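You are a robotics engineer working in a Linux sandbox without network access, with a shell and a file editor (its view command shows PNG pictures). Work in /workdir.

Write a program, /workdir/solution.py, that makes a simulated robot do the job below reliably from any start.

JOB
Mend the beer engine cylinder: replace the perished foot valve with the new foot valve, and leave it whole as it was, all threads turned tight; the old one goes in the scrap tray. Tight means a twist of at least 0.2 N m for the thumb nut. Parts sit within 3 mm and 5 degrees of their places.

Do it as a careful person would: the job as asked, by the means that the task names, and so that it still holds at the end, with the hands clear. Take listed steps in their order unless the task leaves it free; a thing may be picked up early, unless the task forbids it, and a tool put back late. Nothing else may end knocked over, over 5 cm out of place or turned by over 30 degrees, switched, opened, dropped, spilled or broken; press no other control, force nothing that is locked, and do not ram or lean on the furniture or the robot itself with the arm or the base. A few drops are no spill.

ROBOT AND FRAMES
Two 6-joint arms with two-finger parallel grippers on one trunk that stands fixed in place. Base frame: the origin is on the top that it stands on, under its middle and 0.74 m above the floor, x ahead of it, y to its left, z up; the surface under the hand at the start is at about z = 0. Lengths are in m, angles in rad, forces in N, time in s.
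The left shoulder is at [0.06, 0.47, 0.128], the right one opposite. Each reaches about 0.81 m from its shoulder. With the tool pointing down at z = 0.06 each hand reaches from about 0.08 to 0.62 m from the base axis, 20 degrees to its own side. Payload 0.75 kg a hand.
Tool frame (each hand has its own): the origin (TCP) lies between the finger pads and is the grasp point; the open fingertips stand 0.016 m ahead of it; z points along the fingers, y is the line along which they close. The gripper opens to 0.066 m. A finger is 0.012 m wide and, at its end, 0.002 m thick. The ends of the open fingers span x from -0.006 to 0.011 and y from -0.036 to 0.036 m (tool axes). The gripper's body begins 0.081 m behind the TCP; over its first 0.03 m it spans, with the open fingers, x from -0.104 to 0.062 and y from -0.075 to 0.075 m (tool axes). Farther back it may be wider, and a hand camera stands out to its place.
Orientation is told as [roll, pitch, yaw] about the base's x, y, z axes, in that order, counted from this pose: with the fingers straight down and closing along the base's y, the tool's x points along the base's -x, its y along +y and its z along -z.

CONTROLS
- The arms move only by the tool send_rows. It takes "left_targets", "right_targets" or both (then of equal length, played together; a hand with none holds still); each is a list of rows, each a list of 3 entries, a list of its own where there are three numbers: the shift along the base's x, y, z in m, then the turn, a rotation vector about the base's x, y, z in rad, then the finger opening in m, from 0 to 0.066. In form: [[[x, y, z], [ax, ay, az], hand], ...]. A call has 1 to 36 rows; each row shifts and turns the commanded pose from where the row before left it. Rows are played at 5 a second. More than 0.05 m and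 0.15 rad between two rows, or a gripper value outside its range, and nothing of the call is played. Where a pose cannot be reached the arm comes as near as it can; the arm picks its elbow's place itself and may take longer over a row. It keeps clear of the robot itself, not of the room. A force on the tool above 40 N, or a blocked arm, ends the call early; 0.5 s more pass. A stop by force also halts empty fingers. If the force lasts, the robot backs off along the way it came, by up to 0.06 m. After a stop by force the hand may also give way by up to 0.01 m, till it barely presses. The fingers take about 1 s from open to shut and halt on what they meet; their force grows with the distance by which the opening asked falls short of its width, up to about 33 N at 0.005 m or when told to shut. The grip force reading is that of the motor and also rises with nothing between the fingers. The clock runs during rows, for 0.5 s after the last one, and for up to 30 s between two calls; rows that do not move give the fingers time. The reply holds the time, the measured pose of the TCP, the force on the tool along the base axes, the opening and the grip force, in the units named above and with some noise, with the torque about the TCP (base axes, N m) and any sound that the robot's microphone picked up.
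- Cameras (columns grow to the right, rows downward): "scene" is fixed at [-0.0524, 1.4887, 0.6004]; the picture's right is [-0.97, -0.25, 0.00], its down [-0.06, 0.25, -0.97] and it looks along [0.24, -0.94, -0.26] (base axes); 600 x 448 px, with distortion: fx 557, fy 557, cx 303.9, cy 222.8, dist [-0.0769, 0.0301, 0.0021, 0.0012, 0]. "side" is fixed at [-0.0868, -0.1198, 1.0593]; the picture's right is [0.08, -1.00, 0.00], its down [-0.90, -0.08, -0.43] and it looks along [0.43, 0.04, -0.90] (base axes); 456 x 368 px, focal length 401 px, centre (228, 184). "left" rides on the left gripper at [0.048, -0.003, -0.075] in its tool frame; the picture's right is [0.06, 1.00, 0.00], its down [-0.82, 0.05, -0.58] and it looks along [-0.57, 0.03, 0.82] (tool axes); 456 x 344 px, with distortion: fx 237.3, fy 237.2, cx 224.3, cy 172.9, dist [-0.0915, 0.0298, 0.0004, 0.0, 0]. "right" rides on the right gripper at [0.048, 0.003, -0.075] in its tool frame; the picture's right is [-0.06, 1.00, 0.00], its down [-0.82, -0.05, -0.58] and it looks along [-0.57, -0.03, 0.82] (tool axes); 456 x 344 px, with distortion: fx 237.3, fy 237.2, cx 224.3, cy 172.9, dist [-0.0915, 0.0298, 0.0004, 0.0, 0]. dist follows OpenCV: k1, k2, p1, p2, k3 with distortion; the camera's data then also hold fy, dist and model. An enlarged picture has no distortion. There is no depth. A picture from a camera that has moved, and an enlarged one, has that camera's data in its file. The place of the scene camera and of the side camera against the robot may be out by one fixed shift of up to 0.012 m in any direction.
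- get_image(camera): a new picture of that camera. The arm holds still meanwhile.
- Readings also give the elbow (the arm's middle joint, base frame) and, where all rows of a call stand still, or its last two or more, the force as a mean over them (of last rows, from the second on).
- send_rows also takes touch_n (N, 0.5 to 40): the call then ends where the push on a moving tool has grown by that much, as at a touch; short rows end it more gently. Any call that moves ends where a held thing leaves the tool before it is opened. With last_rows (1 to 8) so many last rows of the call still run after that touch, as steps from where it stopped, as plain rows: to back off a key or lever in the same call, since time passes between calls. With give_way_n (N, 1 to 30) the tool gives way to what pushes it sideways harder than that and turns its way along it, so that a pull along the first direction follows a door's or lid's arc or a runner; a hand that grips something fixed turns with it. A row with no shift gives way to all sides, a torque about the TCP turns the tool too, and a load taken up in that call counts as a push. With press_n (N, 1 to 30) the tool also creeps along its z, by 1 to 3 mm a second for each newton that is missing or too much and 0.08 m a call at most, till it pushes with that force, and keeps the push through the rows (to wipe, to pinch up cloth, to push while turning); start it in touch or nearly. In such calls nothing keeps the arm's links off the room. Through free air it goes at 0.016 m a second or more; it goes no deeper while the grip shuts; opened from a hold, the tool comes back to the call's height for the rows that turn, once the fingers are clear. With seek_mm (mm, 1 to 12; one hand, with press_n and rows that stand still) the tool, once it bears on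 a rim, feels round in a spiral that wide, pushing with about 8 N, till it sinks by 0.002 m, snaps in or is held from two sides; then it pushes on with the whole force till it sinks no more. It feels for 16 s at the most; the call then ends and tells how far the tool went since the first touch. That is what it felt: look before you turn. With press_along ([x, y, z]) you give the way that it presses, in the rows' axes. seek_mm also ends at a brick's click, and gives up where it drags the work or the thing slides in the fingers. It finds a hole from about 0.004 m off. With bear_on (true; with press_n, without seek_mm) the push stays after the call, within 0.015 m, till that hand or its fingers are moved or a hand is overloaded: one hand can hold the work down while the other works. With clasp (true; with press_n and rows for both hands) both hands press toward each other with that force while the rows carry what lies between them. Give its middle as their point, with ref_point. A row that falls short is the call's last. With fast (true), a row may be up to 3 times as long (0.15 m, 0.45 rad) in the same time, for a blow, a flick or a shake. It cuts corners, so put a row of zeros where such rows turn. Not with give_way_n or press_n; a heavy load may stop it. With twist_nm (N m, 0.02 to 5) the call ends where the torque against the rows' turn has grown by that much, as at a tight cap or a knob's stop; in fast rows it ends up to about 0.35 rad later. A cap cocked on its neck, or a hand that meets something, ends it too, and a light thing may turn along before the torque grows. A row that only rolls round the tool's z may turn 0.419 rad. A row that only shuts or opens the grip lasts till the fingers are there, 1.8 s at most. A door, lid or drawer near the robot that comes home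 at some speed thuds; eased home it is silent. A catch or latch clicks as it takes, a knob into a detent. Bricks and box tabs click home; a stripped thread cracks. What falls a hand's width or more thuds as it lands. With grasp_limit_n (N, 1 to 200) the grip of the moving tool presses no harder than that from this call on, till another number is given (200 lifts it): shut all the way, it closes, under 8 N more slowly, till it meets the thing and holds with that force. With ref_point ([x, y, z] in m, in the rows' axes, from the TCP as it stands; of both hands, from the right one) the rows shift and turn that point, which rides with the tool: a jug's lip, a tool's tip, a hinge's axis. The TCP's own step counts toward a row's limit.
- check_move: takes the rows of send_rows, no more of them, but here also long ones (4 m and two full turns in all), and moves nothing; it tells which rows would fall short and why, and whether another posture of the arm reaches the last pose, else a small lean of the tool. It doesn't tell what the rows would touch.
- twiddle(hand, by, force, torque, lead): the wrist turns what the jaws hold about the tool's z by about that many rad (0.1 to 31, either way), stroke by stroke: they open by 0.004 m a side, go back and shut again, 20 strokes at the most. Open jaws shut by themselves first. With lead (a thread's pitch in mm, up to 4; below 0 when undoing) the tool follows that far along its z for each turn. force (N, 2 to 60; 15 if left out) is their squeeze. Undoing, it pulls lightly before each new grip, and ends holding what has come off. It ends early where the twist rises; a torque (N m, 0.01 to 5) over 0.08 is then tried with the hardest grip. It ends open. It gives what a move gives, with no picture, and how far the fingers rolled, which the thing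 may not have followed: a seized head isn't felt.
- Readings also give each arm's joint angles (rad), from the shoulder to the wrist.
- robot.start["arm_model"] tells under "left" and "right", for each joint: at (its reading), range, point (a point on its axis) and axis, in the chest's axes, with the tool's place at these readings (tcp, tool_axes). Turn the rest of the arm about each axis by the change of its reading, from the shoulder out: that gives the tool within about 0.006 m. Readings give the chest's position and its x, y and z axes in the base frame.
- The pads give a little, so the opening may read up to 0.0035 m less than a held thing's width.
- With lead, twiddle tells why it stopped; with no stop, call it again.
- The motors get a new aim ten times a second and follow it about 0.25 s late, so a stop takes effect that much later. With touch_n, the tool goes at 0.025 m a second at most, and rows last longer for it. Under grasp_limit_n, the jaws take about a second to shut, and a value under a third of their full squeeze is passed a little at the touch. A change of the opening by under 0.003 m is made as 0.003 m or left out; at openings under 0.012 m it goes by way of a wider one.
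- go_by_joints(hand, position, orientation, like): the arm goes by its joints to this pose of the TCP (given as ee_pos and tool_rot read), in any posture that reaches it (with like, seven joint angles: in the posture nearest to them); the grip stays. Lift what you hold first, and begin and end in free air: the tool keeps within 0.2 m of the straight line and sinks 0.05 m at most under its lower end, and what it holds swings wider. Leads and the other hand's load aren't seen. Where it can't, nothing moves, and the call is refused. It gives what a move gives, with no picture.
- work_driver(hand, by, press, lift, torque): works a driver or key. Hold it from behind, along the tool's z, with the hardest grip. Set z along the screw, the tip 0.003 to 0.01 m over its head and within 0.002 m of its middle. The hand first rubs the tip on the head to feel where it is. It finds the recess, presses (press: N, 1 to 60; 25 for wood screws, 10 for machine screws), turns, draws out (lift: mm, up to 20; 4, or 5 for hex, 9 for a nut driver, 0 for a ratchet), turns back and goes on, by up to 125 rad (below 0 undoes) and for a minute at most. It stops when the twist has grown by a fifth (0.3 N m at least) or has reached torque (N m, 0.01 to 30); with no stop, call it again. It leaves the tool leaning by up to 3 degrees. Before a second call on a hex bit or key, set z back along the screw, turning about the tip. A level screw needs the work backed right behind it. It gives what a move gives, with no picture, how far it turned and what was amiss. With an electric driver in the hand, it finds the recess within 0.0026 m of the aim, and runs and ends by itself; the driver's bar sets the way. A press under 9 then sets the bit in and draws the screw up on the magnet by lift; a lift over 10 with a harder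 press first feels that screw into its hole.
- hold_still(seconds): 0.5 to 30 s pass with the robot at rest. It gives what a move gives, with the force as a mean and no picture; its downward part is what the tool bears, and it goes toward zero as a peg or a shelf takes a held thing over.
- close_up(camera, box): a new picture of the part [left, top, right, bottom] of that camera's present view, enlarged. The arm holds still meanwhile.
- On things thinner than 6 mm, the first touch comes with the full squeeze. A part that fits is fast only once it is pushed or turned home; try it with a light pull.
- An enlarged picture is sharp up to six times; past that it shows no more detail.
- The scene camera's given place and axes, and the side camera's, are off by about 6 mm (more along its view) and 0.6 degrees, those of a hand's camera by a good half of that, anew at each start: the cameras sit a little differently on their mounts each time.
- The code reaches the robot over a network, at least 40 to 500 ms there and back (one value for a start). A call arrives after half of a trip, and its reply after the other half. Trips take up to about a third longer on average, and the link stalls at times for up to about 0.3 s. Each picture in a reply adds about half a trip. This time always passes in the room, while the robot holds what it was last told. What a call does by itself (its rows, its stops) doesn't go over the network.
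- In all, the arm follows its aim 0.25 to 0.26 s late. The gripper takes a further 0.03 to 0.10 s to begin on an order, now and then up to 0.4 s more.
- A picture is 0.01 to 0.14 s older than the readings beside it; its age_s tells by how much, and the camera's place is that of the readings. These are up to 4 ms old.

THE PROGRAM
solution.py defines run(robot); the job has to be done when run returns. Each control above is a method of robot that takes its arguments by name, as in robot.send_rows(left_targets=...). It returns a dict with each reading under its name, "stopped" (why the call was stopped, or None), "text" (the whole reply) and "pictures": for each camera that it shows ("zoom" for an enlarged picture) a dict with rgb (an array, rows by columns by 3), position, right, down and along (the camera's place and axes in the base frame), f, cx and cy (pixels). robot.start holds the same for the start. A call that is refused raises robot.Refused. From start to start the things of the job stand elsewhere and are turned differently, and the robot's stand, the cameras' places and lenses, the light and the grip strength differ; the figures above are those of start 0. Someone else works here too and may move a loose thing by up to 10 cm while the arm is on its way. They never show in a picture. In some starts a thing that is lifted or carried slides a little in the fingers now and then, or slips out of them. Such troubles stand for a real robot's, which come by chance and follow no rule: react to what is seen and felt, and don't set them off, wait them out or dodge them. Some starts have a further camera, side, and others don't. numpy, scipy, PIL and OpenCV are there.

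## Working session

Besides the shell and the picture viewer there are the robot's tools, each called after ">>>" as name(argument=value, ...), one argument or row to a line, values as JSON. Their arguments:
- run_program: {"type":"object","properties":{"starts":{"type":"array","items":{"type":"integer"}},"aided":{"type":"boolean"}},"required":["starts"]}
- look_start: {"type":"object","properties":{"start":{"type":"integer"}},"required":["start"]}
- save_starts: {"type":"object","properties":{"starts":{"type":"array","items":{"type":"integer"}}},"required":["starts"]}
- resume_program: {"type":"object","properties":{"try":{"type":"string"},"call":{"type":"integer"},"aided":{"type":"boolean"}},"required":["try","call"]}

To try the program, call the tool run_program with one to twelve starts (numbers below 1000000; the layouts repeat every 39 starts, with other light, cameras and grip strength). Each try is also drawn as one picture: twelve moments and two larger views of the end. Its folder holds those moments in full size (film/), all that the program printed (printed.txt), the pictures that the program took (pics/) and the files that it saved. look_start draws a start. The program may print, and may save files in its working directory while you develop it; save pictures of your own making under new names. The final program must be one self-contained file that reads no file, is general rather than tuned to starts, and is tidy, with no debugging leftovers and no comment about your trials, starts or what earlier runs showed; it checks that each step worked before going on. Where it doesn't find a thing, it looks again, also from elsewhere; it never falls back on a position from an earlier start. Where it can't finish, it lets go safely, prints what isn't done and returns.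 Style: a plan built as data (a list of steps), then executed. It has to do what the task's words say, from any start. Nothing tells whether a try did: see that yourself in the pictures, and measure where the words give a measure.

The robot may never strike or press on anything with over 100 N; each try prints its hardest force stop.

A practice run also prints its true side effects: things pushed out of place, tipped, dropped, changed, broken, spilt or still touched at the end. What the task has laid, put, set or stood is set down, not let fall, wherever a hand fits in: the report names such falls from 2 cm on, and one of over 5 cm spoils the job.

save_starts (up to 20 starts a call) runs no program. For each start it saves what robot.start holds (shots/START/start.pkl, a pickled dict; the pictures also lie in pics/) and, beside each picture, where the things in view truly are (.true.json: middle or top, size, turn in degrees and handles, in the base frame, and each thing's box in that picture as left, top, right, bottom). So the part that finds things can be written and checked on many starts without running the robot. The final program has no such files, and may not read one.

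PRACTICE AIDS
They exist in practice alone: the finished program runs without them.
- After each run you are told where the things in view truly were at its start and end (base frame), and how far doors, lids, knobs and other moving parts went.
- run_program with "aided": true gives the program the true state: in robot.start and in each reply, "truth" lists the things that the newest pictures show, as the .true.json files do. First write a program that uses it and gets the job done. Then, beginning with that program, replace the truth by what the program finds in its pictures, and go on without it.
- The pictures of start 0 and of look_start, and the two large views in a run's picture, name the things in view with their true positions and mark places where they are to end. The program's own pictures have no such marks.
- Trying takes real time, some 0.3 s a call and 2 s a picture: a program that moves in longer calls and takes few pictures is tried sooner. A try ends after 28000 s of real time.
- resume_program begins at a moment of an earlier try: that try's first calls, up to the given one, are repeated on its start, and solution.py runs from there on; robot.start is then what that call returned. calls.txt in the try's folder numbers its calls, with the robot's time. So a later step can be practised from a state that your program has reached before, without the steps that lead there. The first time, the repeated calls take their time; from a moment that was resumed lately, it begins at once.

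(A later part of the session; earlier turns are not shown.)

```bash
cd /workdir && wc -l src/*.py && cat src/a_geom.py src/c_parts.py src/d_arm.py
```

```text
   272 src/a_geom.py
   226 src/b_view.py
   212 src/c_parts.py
   343 src/d_arm.py
   127 src/e_bench.py
   148 src/f_hand.py
   233 src/g_sight.py
   479 src/h_work.py
    52 src/i_plan.py
  2092 total
"""Replaces the foot valve of a beer engine cylinder, with the left arm and the camera on its hand."""

from copy import copy
from dataclasses import dataclass
from functools import cached_property, lru_cache
from itertools import product
from typing import NamedTuple

import cv2
import numpy as np
from scipy.spatial import ConvexHull
from scipy.spatial.transform import Rotation


class Trouble(Exception):
    """A step did not work."""


# ---------------------------------------------------------------- poses

UP = np.array([0.0, 0.0, 1.0])
TOOL_DOWN = np.diag([-1.0, 1.0, -1.0])
DEG = np.pi / 180


def rot(vector):
    return Rotation.from_rotvec(vector).as_matrix()


def rotvec(matrix):
    return Rotation.from_matrix(matrix[:3, :3]).as_rotvec()


def pose(place=(0, 0, 0), axes=None):
    out = np.eye(4)
    out[:3, 3] = place
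    if axes is not None:
        out[:3, :3] = axes
    return out


def inv(T):
    return pose(-T[:3, :3].T @ T[:3, 3], T[:3, :3].T)


def apply(T, points):
    return np.asarray(points) @ T[:3, :3].T + T[:3, 3]


def unit(v):
    return v / np.maximum(np.linalg.norm(v, axis=-1, keepdims=True), 1e-12)


def wrap(angle):
    return (angle + np.pi) % (2 * np.pi) - np.pi


def standing(x, y, z=0.0, yaw=0.0):
    return pose((x, y, z), rot(UP * yaw))


def spin(angle):
    return standing(0, 0, 0, angle)


def pitched(angle):
    return pose(axes=rot((0, angle, 0)))


def raised(T, height):
    return pose(UP * height) @ T


def yaw_of(T):
    return np.arctan2(T[1, 0], T[0, 0])


def tilt_of(T):
    return np.arccos(np.clip(T[2, 2], -1, 1))


def nudged(T, step):
    """T shifted by step[:3] and turned by step[3:], both in its own axes."""
    return T @ pose(step[:3], rot(step[3:]))


def step_between(A, B):
    """The shift and turn in A's axes that take A to B."""
    D = inv(A) @ B
    return np.r_[D[:3, 3], rotvec(D)]


def gap_between(A, B):
    """The shift and turn in the outer axes that take A to B."""
    return np.r_[B[:3, 3] - A[:3, 3], rotvec(B[:3, :3] @ A[:3, :3].T)]


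def close(A, B, shift, turn):
    return np.abs(gap_between(A, B) / np.repeat((shift, turn), 3)).max() < 1


def adjoint(T):
    """Maps a small step in T's own axes to one in the outer axes."""
    R = T[:3, :3]
    return np.block([[R, np.cross(T[:3, 3], R.T).T], [np.zeros((3, 3)), R]])


def doubt(T, frame, shifts, turns):
    """The covariance, in T's axes, of shifts along and turns about the axes of another frame."""
    A = adjoint(inv(T) @ frame)
    return A @ np.diag(np.r_[shifts, turns] ** 2) @ A.T


def tool_axes(yaw, lean=(0.0, 0.0)):
    return rot((lean[0], lean[1], 0.0)) @ rot(UP * yaw) @ TOOL_DOWN


def tool_angles(T):
    """The yaw and lean for which tool_axes gives T's axes."""
    across = np.cross(-UP, T[:3, 2])
    lean = unit(across) * np.arctan2(np.linalg.norm(across), -T[2, 2])
    return yaw_of(rot(-lean) @ T[:3, :3] @ TOOL_DOWN), lean[:2]


def between(A, B, turn, shares):
    """Tool poses on the straight way from A to B; of the ways to turn, the one nearest to turn is taken."""
    (yaw0, lean0), (yaw1, lean1) = tool_angles(A), tool_angles(B)
    turn += wrap(yaw1 - yaw0 - turn)
    return [pose(A[:3, 3] + (B[:3, 3] - A[:3, 3]) * s, tool_axes(yaw0 + turn * s, lean0 + (lean1 - lean0) * s))
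            for s in shares]


# ---------------------------------------------------------------- solids


def spaced(a, b, gap):
    return np.linspace(a, b, int(np.linalg.norm(np.subtract(b, a)) / gap) + 2)


def segment(a, b, gap):
    n = max(2, int(np.linalg.norm(b - a) / gap))
    return a + (b - a) * ((np.arange(n) + 0.5) / n)[:, None], np.tile(unit(b - a), (n, 1))


class Round:
    """A cylinder along z; drawn names what shows as edges: top, bottom, sides, and the bore's inner rim."""

    def __init__(self, radius, z0, z1, drawn="tbs", bore=0.0, at=(0.0, 0.0)):
        self.radius, self.z0, self.z1, self.bore = radius, z0, z1, bore
        self.at, self.drawn = np.array(at, float), drawn

    def ring(self, r, z, gap):
        a = np.linspace(0, 2 * np.pi, max(16, int(2 * np.pi * r / gap)), endpoint=False)
        c, s = np.cos(a), np.sin(a)
        return np.c_[self.at[0] + r * c, self.at[1] + r * s, 0 * a + z], np.c_[-s, c, 0 * a]

    def skin(self, gap):
        rings = [(self.radius, z) for z in spaced(self.z0, self.z1, gap)]
        rings += [(r, z) for r in spaced(self.bore, self.radius, gap) for z in (self.z0, self.z1)]
        return np.vstack([self.ring(r, z, gap)[0] for r, z in rings])

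    def edges(self, eye, gap):
        rims = {"t": (self.radius, self.z1), "b": (self.radius, self.z0), "i": (self.bore, self.z1)}
        out = [self.ring(r, z, gap) for key, (r, z) in rims.items() if key in self.drawn]
        to_eye = eye[:2] - self.at
        if "s" in self.drawn and np.hypot(*to_eye) > 1.3 * self.radius:
            for side in (-1, 1):
                a = np.arctan2(to_eye[1], to_eye[0]) + side * np.arccos(self.radius / np.hypot(*to_eye))
                foot = self.at + self.radius * np.array([np.cos(a), np.sin(a)])
                out.append(segment(np.r_[foot, self.z0], np.r_[foot, self.z1], gap))
        return out

    def within(self, radius, start, ray):
        o, d = start[:, :2] - self.at, ray[:, :2]
        a = np.maximum((d * d).sum(1), 1e-14)
        b = (o * d).sum(1) / a
        root = np.sqrt(np.maximum(b * b - ((o * o).sum(1) - radius ** 2) / a, 0))
        return -b - root, -b + root

    def blocks(self, start, ray, inset):
        dz = np.where(np.abs(ray[:, 2]) < 1e-9, 1e-9, ray[:, 2])
        ta, tb = (self.z0 + inset - start[:, 2]) / dz, (self.z1 - inset - start[:, 2]) / dz
        lo, hi = self.within(self.radius - inset, start, ray)
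        lo = np.maximum(np.maximum(lo, np.minimum(ta, tb)), 0)
        hi = np.minimum(np.minimum(hi, np.maximum(ta, tb)), 1)
        hit = hi > lo + 1e-9
        if self.bore:
            a, b = self.within(self.bore + inset, start, ray)
            hit &= (a > lo) | (b < hi)
        return hit


class Convex:
    """The convex hull of some corners; lines are the pairs of corners that show as edges."""

    def __init__(self, corners, lines=()):
        self.corners, self.lines = np.array(corners, float), lines
        hull = ConvexHull(self.corners)
        self.faces, self.planes = hull.simplices, np.unique(hull.equations.round(7), axis=0)

    def skin(self, gap):
        return np.vstack([spaced(p, q, gap) for a, b, c in self.corners[self.faces]
                          for p, q in spaced([a, a], [b, c], gap)])

    def edges(self, eye, gap):
        return [segment(self.corners[a], self.corners[b], gap) for a, b in self.lines]

    def blocks(self, start, ray, inset):
        height = start @ self.planes[:, :3].T + self.planes[:, 3] + inset
        rate = ray @ self.planes[:, :3].T
        rate = np.where(np.abs(rate) < 1e-12, 1e-12, rate)
        t = -height / rate
        return np.where(rate > 0, t, 1).min(1).clip(None, 1) > np.where(rate < 0, t, 0).max(1).clip(0, None)


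class Silhouette(Convex):
    """A convex solid of which only the outline against its background shows."""

    def edges(self, eye, gap):
        middles = self.corners[np.array(self.lines)].mean(1)
        inner = self.blocks(np.tile(eye, (len(middles), 1)), 3 * (middles - eye), 1e-5)
        return [edge for edge, skip in zip(super().edges(eye, gap), inner) if not skip]


class Placed:
    """A solid at a pose, which may also squash it."""

    def __init__(self, solid, T):
        self.solid, self.T, self.back = solid, T, np.linalg.inv(T)

    def skin(self, gap):
        return apply(self.T, self.solid.skin(gap))

    def edges(self, eye, gap):
        return [(apply(self.T, points), tangents @ self.T[:3, :3].T)
                for points, tangents in self.solid.edges(apply(self.back, eye), gap)]

    def blocks(self, start, ray, inset):
        return self.solid.blocks(apply(self.back, start), ray @ self.back[:3, :3].T, inset)


def block(half_x, half_y, z0, z1, drawn="tbs", at=(0.0, 0.0)):
    corners = [(at[0] + sx * half_x, at[1] + sy * half_y, z)
               for z in (z0, z1) for sx, sy in ((1, 1), (-1, 1), (-1, -1), (1, -1))]
    lines = {"b": [(i, (i + 1) % 4) for i in range(4)], "t": [(4 + i, 4 + (i + 1) % 4) for i in range(4)],
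             "s": [(i, i + 4) for i in range(4)]}
    return Convex(corners, [line for key in drawn for line in lines[key]])


def hole(radius, z, at=(0.0, 0.0)):
    return Round(radius, z - 0.0001, z, "t", at=at)


def skin(solids, gap):
    """Points all over some solids, about gap apart."""
    points = np.vstack([solid.skin(gap) for solid in solids])
    points = points[np.argsort(-np.linalg.norm(points - points.mean(0), axis=1))]
    return points[np.unique(np.round(points / (0.7 * gap)), axis=0, return_index=True)[1]]


def hidden(points, eye, bodies, inset=0.00012):
    """Which points lie behind one of the bodies, each a list of solids with its pose."""
    out = np.zeros(len(points), bool)
    for solids, T in bodies:
        back = inv(T)
        start = apply(back, points)
        ray = apply(back, eye) - start
        for solid in solids:
            out |= solid.blocks(start, ray, inset)
    return out


# ---------------------------------------------------------------- the things, each in its own axes with z from its foot

OPEN, TIP_Z, PADS = 0.066, 0.016, UP * 0.011
ROD_Y, ROD_TOP, PITCH = 0.05, 0.177, 0.001
BLUE, RED, PAPER, BRASS = (-0.46, 0.83), (0.75, 0.15), (-0.15, 0.23), (0.08, -0.66)
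TALL, UPRIGHT, MOST_LEAN = 0.09, 12 * DEG, 50 * DEG
ALL_ROUND = tuple(range(0, 360, 15))


@dataclass(eq=False)
class Kind:
    """What a thing looks like: its solids, its tint over the wood's, where that is and isn't, and how it may lie.

    It looks the same after each of its spins. One with an outline is fitted by the border of its tint. A fit has to
    meet this share of at least count edge points.
    """

    solids: list
    tint: tuple = None
    tinted: np.ndarray = None
    beside: np.ndarray = None
    patch: float = None
    outline: list = None
    yaws: tuple = (0,)
    tilts: tuple = (0,)
    spins: tuple = (0, 180)
    share: float = 0.34
    count: int = 70

    @cached_property
    def skin(self):
        return skin(self.solids, 0.003)

    @cached_property
    def middle(self):
        return (self.skin.min(0) + self.skin.max(0)) / 2

    @cached_property
    def radius(self):
        return np.hypot(*(self.skin - self.middle)[:, :2].T).max()

    @cached_property
    def marks(self):
        points = skin(self.solids, self.radius / 5) if self.tinted is None else self.tinted
        return points[::len(points) // 60 + 1]

    @property
    def tall(self):
        return 2 * self.middle[2] > TALL

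    def depth(self, T):
        """How far the thing at T reaches down into the bench."""
        return -apply(T, self.skin)[:, 2].min()

    def resting(self, T):
        """T, shifted till the thing touches the bench with its middle over the origin."""
        return pose(np.r_[-apply(T, self.middle)[:2], self.depth(T)]) @ T

    @cached_property
    def rests(self):
        return [self.resting(spin(yaw * DEG) @ pitched(tilt * DEG)) for tilt in self.tilts
                for yaw in (ALL_ROUND[::2 - self.tall] if tilt % 180 else self.yaws)]


@dataclass(eq=False)
class Part(Kind):
    """A loose part of the cylinder.

    The fingertips take it tip above its foot, where it is width wide, with the tool at this yaw and lean and its axis
    aside from the tool's. It goes onto its seat at one of seat_spins; gates gives the heights of its foot at which it
    meets a close fit, and with what. Where it lies, it is taken at the height and width that girth gives, and it may
    be taken by a round knob. Set down at a tilt of up to sway, it rights itself.
    """

    tip: float = 0.0
    width: float = 0.0
    yaw: float = -90
    lean: float = 0.0
    aside: float = 0.002
    spins: tuple = ALL_ROUND
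    seat_spins: tuple = (0, 180)
    gates: dict = None
    girth: tuple = None
    knob: tuple = None
    sway: float = 0.0
    soft: bool = False

    def spans(self, T):
        """The ways to pinch it where it is at T, the best first: each is a width, and frames whose y runs across it."""
        height, width = self.girth if tilt_of(T) > UPRIGHT else (self.tip + TIP_Z - PADS[2], self.width)
        lying = np.sin(tilt_of(T)) > 0.25 and self.spins is ALL_ROUND
        angles = np.arctan2(T[2, 1], T[2, 0]) / DEG + np.arange(-36, 37, 18) if lying else np.add(self.spins, self.yaw) % 180
        spans = [(width, [standing(0, 0, height, angle * DEG) for angle in np.unique(angles)])]
        if self.knob:
            spans.append((self.knob[1], [standing(0, 0, self.knob[0], angle * DEG) for angle in ALL_ROUND[:12]]))
        if lying and not self.tall:
            level = inv(T) @ standing(*apply(T, self.middle), np.arctan2(-T[0, 2], T[1, 2]))
            spans.append((np.ptp(self.skin @ level[:3, 1]), [level @ spin(angle * DEG) for angle in (-20, 0, 20)]))
        return spans

    def perches(self, seat):
        """Poses in which it may be caught at its seat: the upright ones, then the tilted ones."""
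        upright = [raised(seat, height) for height in (0, 0.006, 0.012)]
        return upright, [upright[2] @ spin(yaw * DEG) @ pitched(tilt * DEG) @ spin(-yaw * DEG)
                         for tilt in (12, 30, 50) for yaw in ALL_ROUND[::2]]

    def rest_for(self, hold):
        """The most upright pose in which it can be set down from a hold."""
        toward = -hold[2, :3]
        slant = np.arccos(np.clip(toward[2], -1, 1))
        tilt = max(slant - MOST_LEAN, 0.0)
        if tilt > self.sway * DEG:
            tilt = min(self.tilts, key=lambda tilt: (abs(tilt * DEG - slant) > MOST_LEAN, tilt)) * DEG
        return self.resting(pose(axes=rot(unit(np.cross(toward, UP)) * tilt)))

    @cached_property
    def hold(self):
        """Its pose in the tool's axes when it is gripped."""
        tool = pose(UP * self.tip, tool_axes(self.yaw * DEG)) @ pitched(-self.lean * DEG)
        return inv(tool @ pose((-self.aside, 0, -TIP_Z)))


def rim_of_leaflet(inset):
    """Points on the leaflet's face along its foot and its left edge, so far inside them."""
    corner, slope = np.array([-0.0965, 0.213 - inset, 0]), unit(np.array([0.1485, 0, 0.266]))
    return np.vstack([spaced(corner + slope * inset, corner + way, 0.015) for way in (slope * inset - (0, 0.3, 0), slope * 0.28)])


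def tray_outline():
    rim = [(sx * x, sy * y) for sx, sy in ((1, 1), (-1, 1), (-1, -1), (1, -1))
           for x, y in ((0.0548, 0.036), (0.051, 0.0398))[::sx * sy]]
    return Silhouette([(x, y, z) for z in (0.001, 0.0255) for x, y in rim],
                      [(i + a, (i + step) % 8 + b) for i in range(8) for a, b, step in ((0, 0, 1), (8, 8, 1), (0, 8, 0))])
< truncated lines 417-526 >
...f solve(self, goal):
        """Joint angles for a tool pose with the elbow up, or None where they don't reach it with room to spare."""
        away = apply(goal, self.wrist) - self.points[1]
        if np.linalg.norm(away) > self.span - 0.005 or np.hypot(*away[:2]) < 0.11:
            return None
        heading = np.arctan2(away[1], away[0])
        q = np.array([heading * self.axes[0, 2], 0, 1.5, 0, 1.6, wrap(tool_angles(goal)[0] - heading) * self.axes[5, 2]])
        for _ in range(25):
            miss = gap_between(self.frames(q)[2], goal)
            if np.abs(miss).max() < 1e-4:
                q[5] = wrap(q[5])
                return q if (q > self.limits[:, 0] + 0.04).all() and (q < self.limits[:, 1] - 0.04).all() else None
            J = self.jacobian(q)
            q = q + np.clip(np.linalg.solve(J.T @ J + 1e-5 * np.eye(6), J.T @ miss), -0.4, 0.4)
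        return None


class Calibration:
    """What lies between the readings and the truth, fitted to the hand camera's sights of the base and the fingers.

    Its numbers: 6 joint offsets, 4 joints' give under weight, the arm's stand (3), the tool on the wrist (5),
    the camera on the tool (6), and the cylinder's base on the bench (3).
    """

    MEAN = np.r_[np.zeros(6), np.array([0.0, 0.1, 0.9, 0.3]) * DEG, np.zeros(17)]
    SPREAD = np.r_[0.02, 0.015, 0.015, 0.05, 0.03, 0.05, np.array([0.1, 0.2, 0.3, 0.3]) * DEG, 0.001, 0.003, 0.003,
                   0.0007, 0.0007, 0.001, 0.003, 0.003, [0.004] * 3, [0.006] * 3, 0.025, 0.025, 0.12]
    MOUNT, BENCH = slice(18, 24), slice(24, 27)

    def __init__(self, chain):
        self.chain, self.x = chain, self.MEAN.copy()
        self.cov = np.diag(self.SPREAD ** 2)
        self.guess = np.eye(4)
        self.sights, self.finger_sights = [], []

    @property
    def base(self):
        x, y, yaw = self.x[self.BENCH]
        return self.guess @ standing(x, y, 0, yaw)

    @property
    def mount(self):
        return nudged(np.eye(4), self.x[self.MOUNT])

    def levers(self, q):
        """The first 18 numbers' ways of moving the tool, as twists in the robot's axes."""
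        axes, points, tool = self.chain.frames(q)
        weights = [(1, 0.8, (points[1] + points[2]) / 2), (2, 0.6, (points[2] + points[4]) / 2),
                   (4, 0.4, (points[4] + points[5]) / 2), (5, 0.5, apply(tool, (-0.008, 0, -0.1)))]
        torque = [sum(np.cross(at - points[j], -9.81 * mass * UP) @ axes[j] for link, mass, at in weights if link >= j)
                  for j in range(1, 5)]
        turns = np.vstack([np.cross(points, axes).T, axes.T])
        return np.hstack([turns, turns[:, 1:5] * torque, adjoint(pose(points[1]))[:, 2:5], adjoint(tool)[:, :5]])

    def to_bench(self, levers):
        """The motion that takes a read pose to the true one, in the axes of the cylinder's base."""
        x, E = self.x, inv(self.base)
        stages = [levers[:, 10:13] @ x[10:13]]
        stages += [levers[:, j] * x[j] + (levers[:, 5 + j] * x[5 + j] if 1 <= j <= 4 else 0) for j in range(6)]
        for twist in stages + [levers[:, 13:18] @ x[13:18]]:
            shift, turn = twist[:3], twist[3:]
            E = E @ pose(shift + np.cross(turn, shift) / 2 + np.cross(turn, np.cross(turn, shift)) / 6, rot(turn))
        return E

    def camera(self, told, levers):
        return self.to_bench(levers) @ told @ self.mount

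    def expect(self, told, levers):
        """The base in the camera's axes, and how the numbers move it."""
        T = inv(self.camera(told, levers))
        return T, np.hstack([-adjoint(inv(self.base)) @ levers, -adjoint(inv(T)), np.eye(6)[:, [0, 1, 5]]])

    @staticmethod
    def wobble(T, size=1.0):
        """The covariance of what the numbers can't describe, for a thing at T in the camera's axes."""
        return doubt(T, pose((0, 0, 0.05)), [0.0004 * size] * 3, [0.002 * size] * 3)

    def solve(self):
        for _ in range(2):
            H = np.diag(self.SPREAD ** -2.0)
            g = H @ (self.MEAN - self.x)
            for k, (told, levers, fit) in enumerate(self.sights):
                T, J = self.expect(told, levers)
                newest = k == len(self.sights) - 1
                info = np.linalg.solve(np.eye(6) + fit.info @ self.wobble(T, 0.25 if newest else 1.0), fit.info)
                miss = step_between(T, fit.T)
                if not newest and k > 1:
                    info = info / (1 + miss @ info @ miss / 40)
                H += J.T @ info @ J
                g += J.T @ info @ miss
            for nominal, fit in self.finger_sights:
                T = inv(nominal @ self.mount)
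                J = -adjoint(inv(T))
                H[self.MOUNT, self.MOUNT] += J.T @ fit.info @ J
                g[self.MOUNT] += J.T @ fit.info @ step_between(T, fit.T)
            self.cov = np.linalg.inv(H)
            self.x = self.x + self.cov @ g


class Arm:
    """The left arm, moved and measured in true poses on the bench."""

    def __init__(self, robot):
        self.robot, self.reply = robot, robot.start
        self.chain = Chain(robot.start["arm_model"]["left"], np.array(robot.start["chest position"]))
        self.cal = Calibration(self.chain)
        self.asked, self.aim = OPEN, -UP
        self.play = np.array([0.006, 0.008, 0.008, 0.0025, 0.0025, 0.004])
        self.lag, self.way = np.zeros(6), np.zeros(6)

    @property
    def q(self):
        return np.array(self.reply["left_joint angles"])[JOINTS]

    @property
    def read(self):
        return pose(self.reply["left_ee_pos"], Rotation.from_euler("xyz", self.reply["left_tool_rot"]).as_matrix() @ TOOL_DOWN)

    @property
    def to_bench(self):
        return self.cal.to_bench(self.cal.levers(self.q))

    @property
    def tool(self):
        return self.to_bench @ self.read

    @property
    def waist(self):
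        return apply(inv(self.cal.base), self.chain.points[0]) * (1, 1, 0)

    @property
    def opening(self):
        return self.reply["left_opening"]

    def heading(self, place):
        away = place - self.waist
        return np.arctan2(away[1], away[0])

    def call(self, control, **arguments):
        try:
            self.reply = getattr(self.robot, control)(**arguments)
        except self.robot.Refused as refusal:
            raise Trouble(f"a move was refused ({refusal})")
        return self.reply["stopped"]

    def rows(self, steps, **options):
        """Play rows of shift and turn. A stop is a trouble unless one was asked for; returns whether that came."""
        for first in range(0, len(steps), 36):
            some = steps[first:first + 36]
            stopped = self.call("send_rows", left_targets=[[s[:3].tolist(), s[3:].tolist(), self.asked] for s in some], **options)
            if stopped:
                log("   STOP", stopped)  #D
                if "now the measured" in stopped:
                    self.aim = self.read[:3, 2]
                if "twist_nm" in options and "torque" in stopped:
                    return True
                raise Trouble(f"the arm was stopped ({stopped})")
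            for step in some:
                self.aim = rot(step[3:]) @ self.aim
        return False

    def grip(self, opening):
        self.asked = float(opening)
        self.rows([np.zeros(6)] * 2)

    def reading_for(self, goal):
        """The pose and joint angles that are read when the tool is truly at goal; None where it can't be."""
        read = inv(self.to_bench) @ goal
        for _ in range(2):
            q = self.chain.solve(read)
            if q is None:
                return None, None
            read = inv(self.cal.to_bench(self.cal.levers(q))) @ goal
        return read, q

    def turn_to(self, q):
        """About how far the tool's yaw changes on the way to these joint angles."""
        return sum((q[j] - self.q[j]) * self.chain.axes[j, 2] for j in (0, 5))

    def take_up(self, change):
        """What the joints' commands need beyond a change of their angles to get through their friction."""
        way = np.sign(change)
        moving = np.abs(change) > (0.0004, 0.0004, 0.0004, 0.001, 0.001, 0.002)
        return moving * way * np.maximum(self.play - way * self.lag, 0.0007)

    def note_lag(self, asked, moved):
        """Follow where each joint stands in its dead band, and learn the band's width from reversals."""
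        self.lag = self.lag + asked - moved
        for j in np.flatnonzero(np.abs(moved) > 0.0015):
            way = np.sign(moved[j])
            if way == -self.way[j] and abs(moved[j]) < 0.03:
                self.play[j] = np.clip(self.play[j] + 0.2 * (way * self.lag[j] - self.play[j]), 0.001, 0.016)
            self.way[j], self.lag[j] = way, way * self.play[j]
        self.lag = np.clip(self.lag, -2 * self.play, 2 * self.play)

    def reckon_lag(self, q, steps):
        """Work out where steps from these joint angles have left each joint in its dead band."""
        for step in steps:
            change = np.linalg.solve(self.chain.jacobian(q), step)
            q, lag = q + change, self.lag + change
            self.lag, self.way = np.clip(lag, -self.play, self.play), np.sign(lag) * (np.abs(lag) > 1.5 * self.play)

    def go(self, goal, speed=0.15, arch=((0, 1), (0, 0)), touching=False):
        """One straight move; arch gives heights above that line at shares of its length."""
        start, turn = self.read, 0.0
        end = inv(self.to_bench) @ goal
        short = close(start, end, 0.02, 0.1)
        read, q = (None, None) if short else self.reading_for(goal)
        if q is not None:
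            end, turn = read, self.turn_to(q)
        shares, heights = np.array(arch, float)
        rate = gap_between(*between(start, end, turn, (0.5, 0.51))) * 100
        legs = np.outer(np.diff(shares), rate) + np.outer(np.diff(heights), np.eye(6)[2])
        times = np.r_[0, np.cumsum(np.maximum(np.linalg.norm(legs[:, :3], axis=1) / (speed / 5),
                                              np.linalg.norm(legs[:, 3:], axis=1) / 0.11) + 1e-9)]
        ticks = np.linspace(0, times[-1], int(np.ceil(times[-1])) + 1)
        path = [raised(T, height) for T, height in
                zip(between(start, end, turn, np.interp(ticks, times, shares)), np.interp(ticks, times, heights))]
        steps = [gap_between(a, b) for a, b in zip(path, path[1:])]
        q, J = self.q, self.chain.jacobian(self.q)
        change = np.linalg.solve(J, steps[0]) * len(steps)
        extra = self.take_up(change)
        steps[0] = steps[0] + J @ extra
        self.rows(steps)
        if short and not touching:
            self.note_lag(change + extra, np.linalg.solve(J, gap_between(start, self.read)))
        else:
            self.reckon_lag(q, steps)

    def plumb(self, goal, speed=0.08):
        """Straight up or down to goal, in stages that each make up for the last one's drift."""
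        height = self.tool[2, 3] - goal[2, 3]
        for left in np.linspace(height, 0, int(abs(height) / 0.045) + 2)[1:]:
            self.go(raised(goal, left), speed)

    def trim(self, goal, point):
        """Bring a point that rides with the tool over its goal with the wrist alone, which has the least friction."""
        J, start, end = self.chain.jacobian(self.q), self.read, inv(self.to_bench) @ goal
        lever = np.vstack([(J[:3] + np.cross(J[3:].T, start[:3, :3] @ point).T)[:2], J[5]])
        miss = np.r_[(apply(end, point) - apply(start, point))[:2], gap_between(start, end)[5]]
        change = np.r_[0, 0, 0, np.linalg.solve(lever[:, 3:], miss)]
        asked = np.clip(change, -0.03, 0.03) + self.take_up(change)
        self.rows([J @ asked])
        self.note_lag(asked, np.linalg.solve(J, gap_between(start, self.read)))

    def settle(self, goal, within=0.0008, point=(0, 0, TIP_Z), speed=0.04):
        """Go to goal and correct until the point is over its place."""
        for attempt in range(8):
            miss, turn = apply(goal, point) - apply(self.tool, point), gap_between(self.tool, goal)[3:]
            if attempt and miss[2] < -0.002 and self.reply["left_ft_force"][2] > 11:
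                raise Trouble("something is in the way of the hand")
            if abs(miss[2]) > 0.0015 or attempt < 4 and (np.hypot(*miss[:2]) > 0.002 or np.hypot(*turn[:2]) > 0.9 * DEG):
                self.go(goal, speed)
            elif np.hypot(*miss[:2]) > within or abs(turn[2]) > 0.002 + 12 * within:
                self.trim(goal, point)
            else:
                return

    def descend(self, goal, within=0.0008):
        """Bring the open fingers down round a thing, having first lined them up above it."""
        above = raised(goal, 0.022)
        if self.tool[2, 3] > goal[2, 3] + 0.009:
            self.plumb(above)
            self.settle(above, 0.001)
        self.settle(goal, within, speed=0.03)

    def roll(self, angle, rise=0.0, rate=0.41, **options):
        """Turn the wrist alone; a positive angle turns clockwise, seen from above."""
        n = max(int(np.ceil(abs(angle) / rate)), 1)
        return self.rows([np.r_[UP * rise, self.aim * angle] / n] * n, **options)

    def take_aim(self):
        """Order the present pose outright, after which the commanded way of the tool's z is known."""
        read = self.read
        self.call("go_by_joints", hand="left", position=read[:3, 3].tolist(), like=np.insert(self.q, 2, 0.0).tolist(),
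                  orientation=Rotation.from_matrix(read[:3, :3] @ TOOL_DOWN).as_euler("xyz").tolist())
        self.aim = read[:3, 2]


class Eye:
    """The left hand's camera."""

    def __init__(self, arm):
        self.arm = arm
        self.lens = View(arm.robot.start["pictures"]["left"])
        self.mounts = [inv(arm.read) @ self.lens.told]

    @property
    def nominal(self):
        return nudged(self.mounts[0], np.median([step_between(self.mounts[0], m) for m in self.mounts], 0))

    @property
    def mount(self):
        return self.nominal @ self.arm.cal.mount

    def picture(self, points=None, margin=10):
        """A picture, enlarged to these points if there are any, with the camera's true pose."""
        arm = self.arm
        if points is None:
            view = View(arm.robot.get_image(camera="left")["pictures"]["left"])
        else:
            pixels = self.lens.project(apply(inv(arm.tool @ self.mount), points))
            size = np.array([self.lens.width, self.lens.height])
            lo, hi = np.clip(pixels.min(0) - margin, 0, size), np.clip(pixels.max(0) + margin, 0, size)
            half = size / 2 * np.clip(((hi - lo) / size).max(), 1 / 5, 1)
            middle = np.clip((lo + hi) / 2, half, size - half)
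            box = [int(round(v)) for v in (*(middle - half), *(middle + half))]
            view = View(arm.robot.close_up(camera="left", box=box)["pictures"]["zoom"])
        if len(self.mounts) < 15:
            self.mounts.append(inv(arm.read) @ view.told)
        return view, arm.cal.camera(view.told, arm.cal.levers(arm.q))
```

```bash
cd /workdir && cat src/e_bench.py src/f_hand.py
```

```text
# ---------------------------------------------------------------- the bench

CELL, HALF = 0.004, 0.6


def grid(middle, half, step):
    side = np.arange(-half, half + step / 2, step)
    return np.stack(np.meshgrid(middle[0] + side, middle[1] + side, [0.0], indexing="ij"), -1)[:, :, 0]


def distance_to(mask):
    return cv2.distanceTransform((~mask).astype(np.uint8), cv2.DIST_L2, 5) * CELL


def by_seat(name, T, within=0.008):
    return name in SEATS and np.hypot(*(T - SEATS[name])[:2, 3]) < within and tilt_of(T) < 60 * DEG


class Bench:
    """Where the things are, in the axes of the cylinder's base, and the room that they leave."""

    def __init__(self):
        self.floor = grid((0, 0), HALF, CELL)
        self.bare = np.zeros(self.floor.shape[:2], bool)
        self.things, self.last, self.reliefs = {}, {}, {}

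    def note(self, name, T):
        self.things[name] = self.last[name] = T
        self.reliefs.clear()

    def forget(self, name):
        self.reliefs.clear()
        return self.things.pop(name, None)

    def on_cylinder(self, name):
        """Whether a part is in or straight above its seat."""
        T = self.things[name]
        return name == "base" or (by_seat(name, T) and tilt_of(T) < UPRIGHT)

    def in_tray(self, name):
        middle = apply(inv(self.things["tray"]) @ self.things[name], KINDS[name].middle)
        return np.abs(middle / (0.05, 0.036, 0.035)).max() < 1

    def cells(self, points):
        return tuple(np.clip(np.round((points[:, :2] + HALF) / CELL).astype(int), 0, len(self.floor) - 1).T)

    def relief(self, margin=0.0, but=()):
        """The height of the highest thing within margin of each cell."""
        key = margin, tuple(but)
        if key not in self.reliefs:
            if margin:
                size = 2 * round(margin / CELL) + 1
                heights = cv2.dilate(self.relief(0.0, but), cv2.getStructuringElement(cv2.MORPH_ELLIPSE, (size, size)))
            else:
                heights = np.full(self.bare.shape, -0.002, np.float32)
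                for name in set(self.things) - set(but):
                    points = apply(self.things[name], KINDS[name].skin)
                    np.maximum.at(heights, self.cells(points), points[:, 2].astype(np.float32))
            self.reliefs[key] = heights
        return self.reliefs[key]

    def rise(self, points, margin, but=()):
        """How far points have to rise to be above everything within margin of them."""
        return (self.relief(margin, but)[self.cells(points)] - points[:, 2]).max()

    def room(self, points, but=()):
        """The widest of some margins that points keep from everything."""
        return next((m for m in (0.028, 0.02, 0.012, 0.008, CELL, CELL / 4) if self.rise(points, m, but) < 0), 0.0)

    def ways_out(self, name, length):
        """The shifts along the bench that take a part the farthest from the other things, the best first."""
        space = distance_to(self.relief(0.0, (name,)) > 0)
        middle = apply(self.things[name], KINDS[name].middle)
        return sorted((length * spin(angle * DEG)[:3, 0] for angle in ALL_ROUND[::2]),
                      key=lambda way: -space[self.cells(spaced(middle, middle + way, CELL))].mean())[:4]

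    def near_wall(self, point):
        """Whether a point lies near the wall, with its back to which the leaflet stands."""
        return "leaflet" in self.things and apply(inv(self.things["leaflet"]), point)[0] > 0.04

    def ledges(self):
        """The places on other things where a fallen part may come to lie."""
        tops = (("cover", 0.016, (0, 0.04, 0)), ("base", 0.034, (0, 0.04, 0)), ("tray", 0.004, (0.022, 0, 0)))
        return [apply(self.things[name], UP * height + side * np.array(aside))
                for name, height, aside in tops if name in self.things for side in (1, -1)]

    def sunk(self, name, T):
        """How deep a thing at T would reach into what it lies on."""
        lowest = -KINDS[name].depth(T)
        top = self.relief(0.0, (name,))[self.cells(apply(T, [KINDS[name].middle]))][0]
        return (top if 0 < top < lowest + 0.01 and not by_seat(name, T) else 0) - lowest

    def mistaken(self, name, T, eye):
        """Whether what is seen at T, away from its seat, is another thing: it is inside that, or in line with its axis."""
        middle = apply(T, [KINDS[name].middle])
        others = [(KINDS[other], place) for other, place in self.things.items() if other != name]
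        axes = [([Round(0.005, 0, 2 * kind.middle[2])], place) for kind, place in others if isinstance(kind, Part)]
        inside = hidden(middle, middle + UP * 1e-5, [(kind.solids, place) for kind, place in others], 0.003)
        return not by_seat(name, T) and (inside[0] or name in SEATS and hidden(2 * middle - eye, eye, axes)[0])

    def scan(self, view, camera, wood, covered):
        """Note which of the cells that a picture shows are bare wood; those in a shadow stay what they were."""
        seen = apply(inv(camera), self.floor)
        pixels = view.project(seen)
        shown = view.inside(pixels, 4) & (np.linalg.norm(seen, axis=-1) < 0.6)
        shown &= sample(covered.astype(np.float32), pixels) == 0
        plain = self.bare | (sample(view.off_tint(wood), pixels) < 1)
        self.bare[shown] = (plain & (sample(view.likeness(wood, None), pixels) < 0.5))[shown]

    def free_place(self, name, waist, elbow_room):
        """The best place to stand a part: on bare wood before the robot, in easy reach, out of the work's way; or None."""
        part, relief = KINDS[name], self.relief(0.0, (name,))
        reach = np.linalg.norm(self.floor - waist, axis=-1)
        around = distance_to(~self.bare | (relief > 0)) - part.radius
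        slack = [around - 0.03, reach - 0.23, 0.46 - reach]
        if part.tall:
            slack.append(distance_to(relief > TALL) - part.radius - 0.05 - elbow_room)
            slack += [np.linalg.norm(self.floor - self.things[site][:3, 3], axis=-1) - 0.15
                      for site in ("base", "new valve", "tray") if site in self.things]
        else:
            slack.append(distance_to(relief > TALL) - 0.1 - elbow_room)
        score = np.minimum(np.min(slack, 0), 0.01) - 0.06 * np.linalg.norm(self.floor, axis=-1)
        ahead, left, _ = np.moveaxis(apply(inv(self.things["mast"]), self.floor), -1, 0)
        score[(around < 0.012) | (reach < 0.19) | (reach > 0.52) | (ahead < -0.07) | (left > 0.55)] = -np.inf
        return self.floor[np.unravel_index(score.argmax(), score.shape)] if np.isfinite(score.max()) else None


# ---------------------------------------------------------------- getting about

HEADROOM = 0.045


class Hand:
    """Moves the hand, and what it holds, clear of the things on the bench."""

    def __init__(self, arm, bench):
        self.arm, self.bench = arm, bench
        self.held = self.hold = self.width = None

    @property
    def load(self):
        """The held part's solids, as the fingers squash them."""
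        part, way = KINDS[self.held], self.hold[1, :3]
        squash = pose(axes=np.eye(3) - np.outer(way, way) * max(1 - (self.arm.opening + 0.0016) / self.width, 0))
        return [Placed(solid, squash) for solid in part.solids] if part.soft else part.solids

    def points(self, T, opening, load=True):
        """Points all over the hand and its load at T, the lower the farther they are from the fingertips."""
        points = hand_points(round(opening + 0.002, 2))
        slack = 0.04 * np.linalg.norm(points - UP * TIP_Z, axis=1)
        points = apply(T, points) - UP * slack[:, None]
        if self.held and load:
            return np.vstack([points, apply(T @ self.hold, KINDS[self.held].skin[::2])])
        return points

    def tool_for(self, T):
        """The tool's pose that has the held part's foot at T; down between the rods it can lean only a little."""
        part, tool = KINDS[self.held], T @ inv(self.hold)
        if by_seat(self.held, T, 0.02) and apply(SEATS[self.held], part.middle)[2] < 0.05:
            proper = T @ inv(part.hold)
            turn = gap_between(proper, tool)[3:]
            axes = rot(unit(turn) * min(np.linalg.norm(turn), 2 * DEG)) @ proper[:3, :3]
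            tool = pose(T[:3, 3] - axes @ self.hold[:3, 3], axes)
        return tool

    def off_bench(self, T, opening, level=0.0):
        """How far the tool has to rise from T for the fingertips to clear the bench, or a higher level."""
        return max(level + 0.0005 - self.points(T, opening, False)[:, 2].min(), 0.0)

    def hover(self, T, opening, least=0.0, but=()):
        """T, raised till the hand and its load are well above everything near them."""
        points = self.points(T, opening)
        return raised(T, max(self.bench.rise(points, 0.024, but) + 0.013, HEADROOM - points[:, 2].min(), least))

    def posture(self, T):
        """The joint angles for T, or None where the arm falls short or its links would touch something."""
        q = self.arm.reading_for(T)[1]
        if q is None:
            return None
        shoulder, elbow, wrist = apply(self.arm.to_bench, self.arm.chain.frames(q)[1][[1, 2, 4]])
        links = np.vstack([spaced((shoulder + elbow) / 2, elbow, 0.01), spaced(elbow, wrist, 0.01)])
        clear = self.bench.rise(links - UP * 0.035, 0.04, ("arm's foot",)) < 0 and not self.bench.near_wall(wrist)
        return q if clear else None

    def choose(self, options, opening, but=(), least=CELL):
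        """Of options, each a tool pose, a penalty and a value, the value of the one that is easiest to get at, or None."""
        ranked = []
        for T, penalty, value in options:
            room = self.bench.room(self.points(T, opening, False), but)
            roll = wrap(tool_angles(T)[0] - self.arm.heading(T[:3, 3])) * self.arm.chain.axes[5, 2]
            if room >= least:
                ranked.append((penalty + 0.024 / room + 0.1 * abs(roll - self.arm.q[5]) + 0.05 * roll ** 2, T, value, room))
        for _, T, value, room in sorted(ranked, key=lambda entry: entry[0]):
            if self.posture(T) is not None and self.posture(self.hover(T, opening, 0.02)) is not None:
                log(f"   choose room {room} yaw {dg(tool_angles(T)[0])} lean {dg(tool_angles(T)[1])} at {mm(T[:3, 3])}")  #D
                return value
        return None

    def rise(self):
        """Straight up into free air, and away from the mast, which is too tall to get over."""
        arm = self.arm
        top = self.hover(arm.tool, arm.opening, but=("mast",))
        if top[2, 3] > arm.tool[2, 3] + 0.005:
            arm.plumb(top)
        if self.hover(top, OPEN)[2, 3] > 0.5 > top[2, 3]:
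            away = unit((top - self.bench.things["mast"])[:3, 3] * (1, 1, 0))
            arm.go(self.hover(pose(0.04 * away) @ top, arm.opening, but=("mast",)))

    def arch(self, start, goal, turn, opening):
        """The heights above the straight way that clear everything on it, or None if they are out of reach."""
        shares = np.linspace(0, 1, int(np.linalg.norm(gap_between(start, goal)[:3]) / 0.015 + abs(turn) / 0.12) + 4)
        line = between(start, goal, turn, shares)
        need = np.array([self.hover(T, opening)[2, 3] for T in line])
        need[1:-1] = np.max([need[:-2], need[1:-1], need[2:]], 0)
        tops = np.minimum(np.maximum.accumulate(need), np.maximum.accumulate(need[::-1])[::-1])
        heights = tops - [T[2, 3] for T in line]
        for T, height in list(zip(line, heights))[2:-1:3]:
            if self.posture(spin_about(raised(T, height), self.arm.heading(T[:3, 3]))) is None:
                return None
        return np.r_[0, shares, 1], np.r_[0, heights, 0]

    def route(self, goal, opening):
        """Legs over everything on the way to a goal in free air; where that is out of reach, by a nearer way."""
        arm, q = self.arm, self.posture(goal)
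        if q is None:
            return None
        start, turn = arm.tool, arm.turn_to(q)
        arch = self.arch(start, goal, turn, opening)
        if arch is not None:
            return [(goal, arch)]
        yaw = tool_angles(between(start, goal, turn, [0.5])[0])[0]
        for share in (0, 1, 0.5):
            for reach in (0.33, 0.26, 0.4):
                place = arm.waist + reach * unit((start + (goal - start) * share)[:3, 3] * (1, 1, 0) - arm.waist)
                via = self.hover(pose(place, tool_axes(yaw)), opening)
                legs = [(b, self.arch(a, b, turn / 2, opening)) for a, b in ((start, via), (via, goal))]
                if self.posture(via) is not None and all(arch is not None for _, arch in legs):
                    log("   via", mm(via[:3, 3]))  #D
                    return legs
        return None

    def reach(self, goal, opening=None):
        """Go to a goal in free air, if there is a way; returns whether there is."""
        self.rise()
        legs = self.route(goal, max(self.arm.opening, opening or 0))
        for T, arch in legs or ():
            self.arm.asked = self.arm.asked if opening is None else opening
            self.arm.go(T, arch=arch)
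        return legs is not None

    def travel(self, goal, opening=None):
        if not self.reach(goal, opening):
            raise Trouble("the arm finds no way there")

    def shut(self, name, width):
        """Grip a part, and take it off the bench's list."""
        self.arm.grip(0)
        log(f"   shut on {name}: {mm(self.arm.opening)}")  #D
        if not width - (max(0.35 * width, 0.005) if KINDS[name].soft else 0.005) < self.arm.opening < width + 0.003:
            raise Trouble(f"the fingers did not get the {name}")
        hold = inv(self.arm.tool) @ self.bench.forget(name)
        gripped = apply(hold, UP * apply(inv(hold), PADS)[2])
        self.held, self.hold, self.width = name, pose((0, -gripped[1], 0)) @ hold, width

    def let_go(self, opening):
        self.bench.note(self.held, self.arm.tool @ self.hold)
        self.held = None
        self.arm.grip(opening)


def spin_about(T, yaw):
    """The tool pose T, turned about its own z to this yaw."""
    return pose(T[:3, 3], tool_axes(yaw, tool_angles(T)[1]))
```

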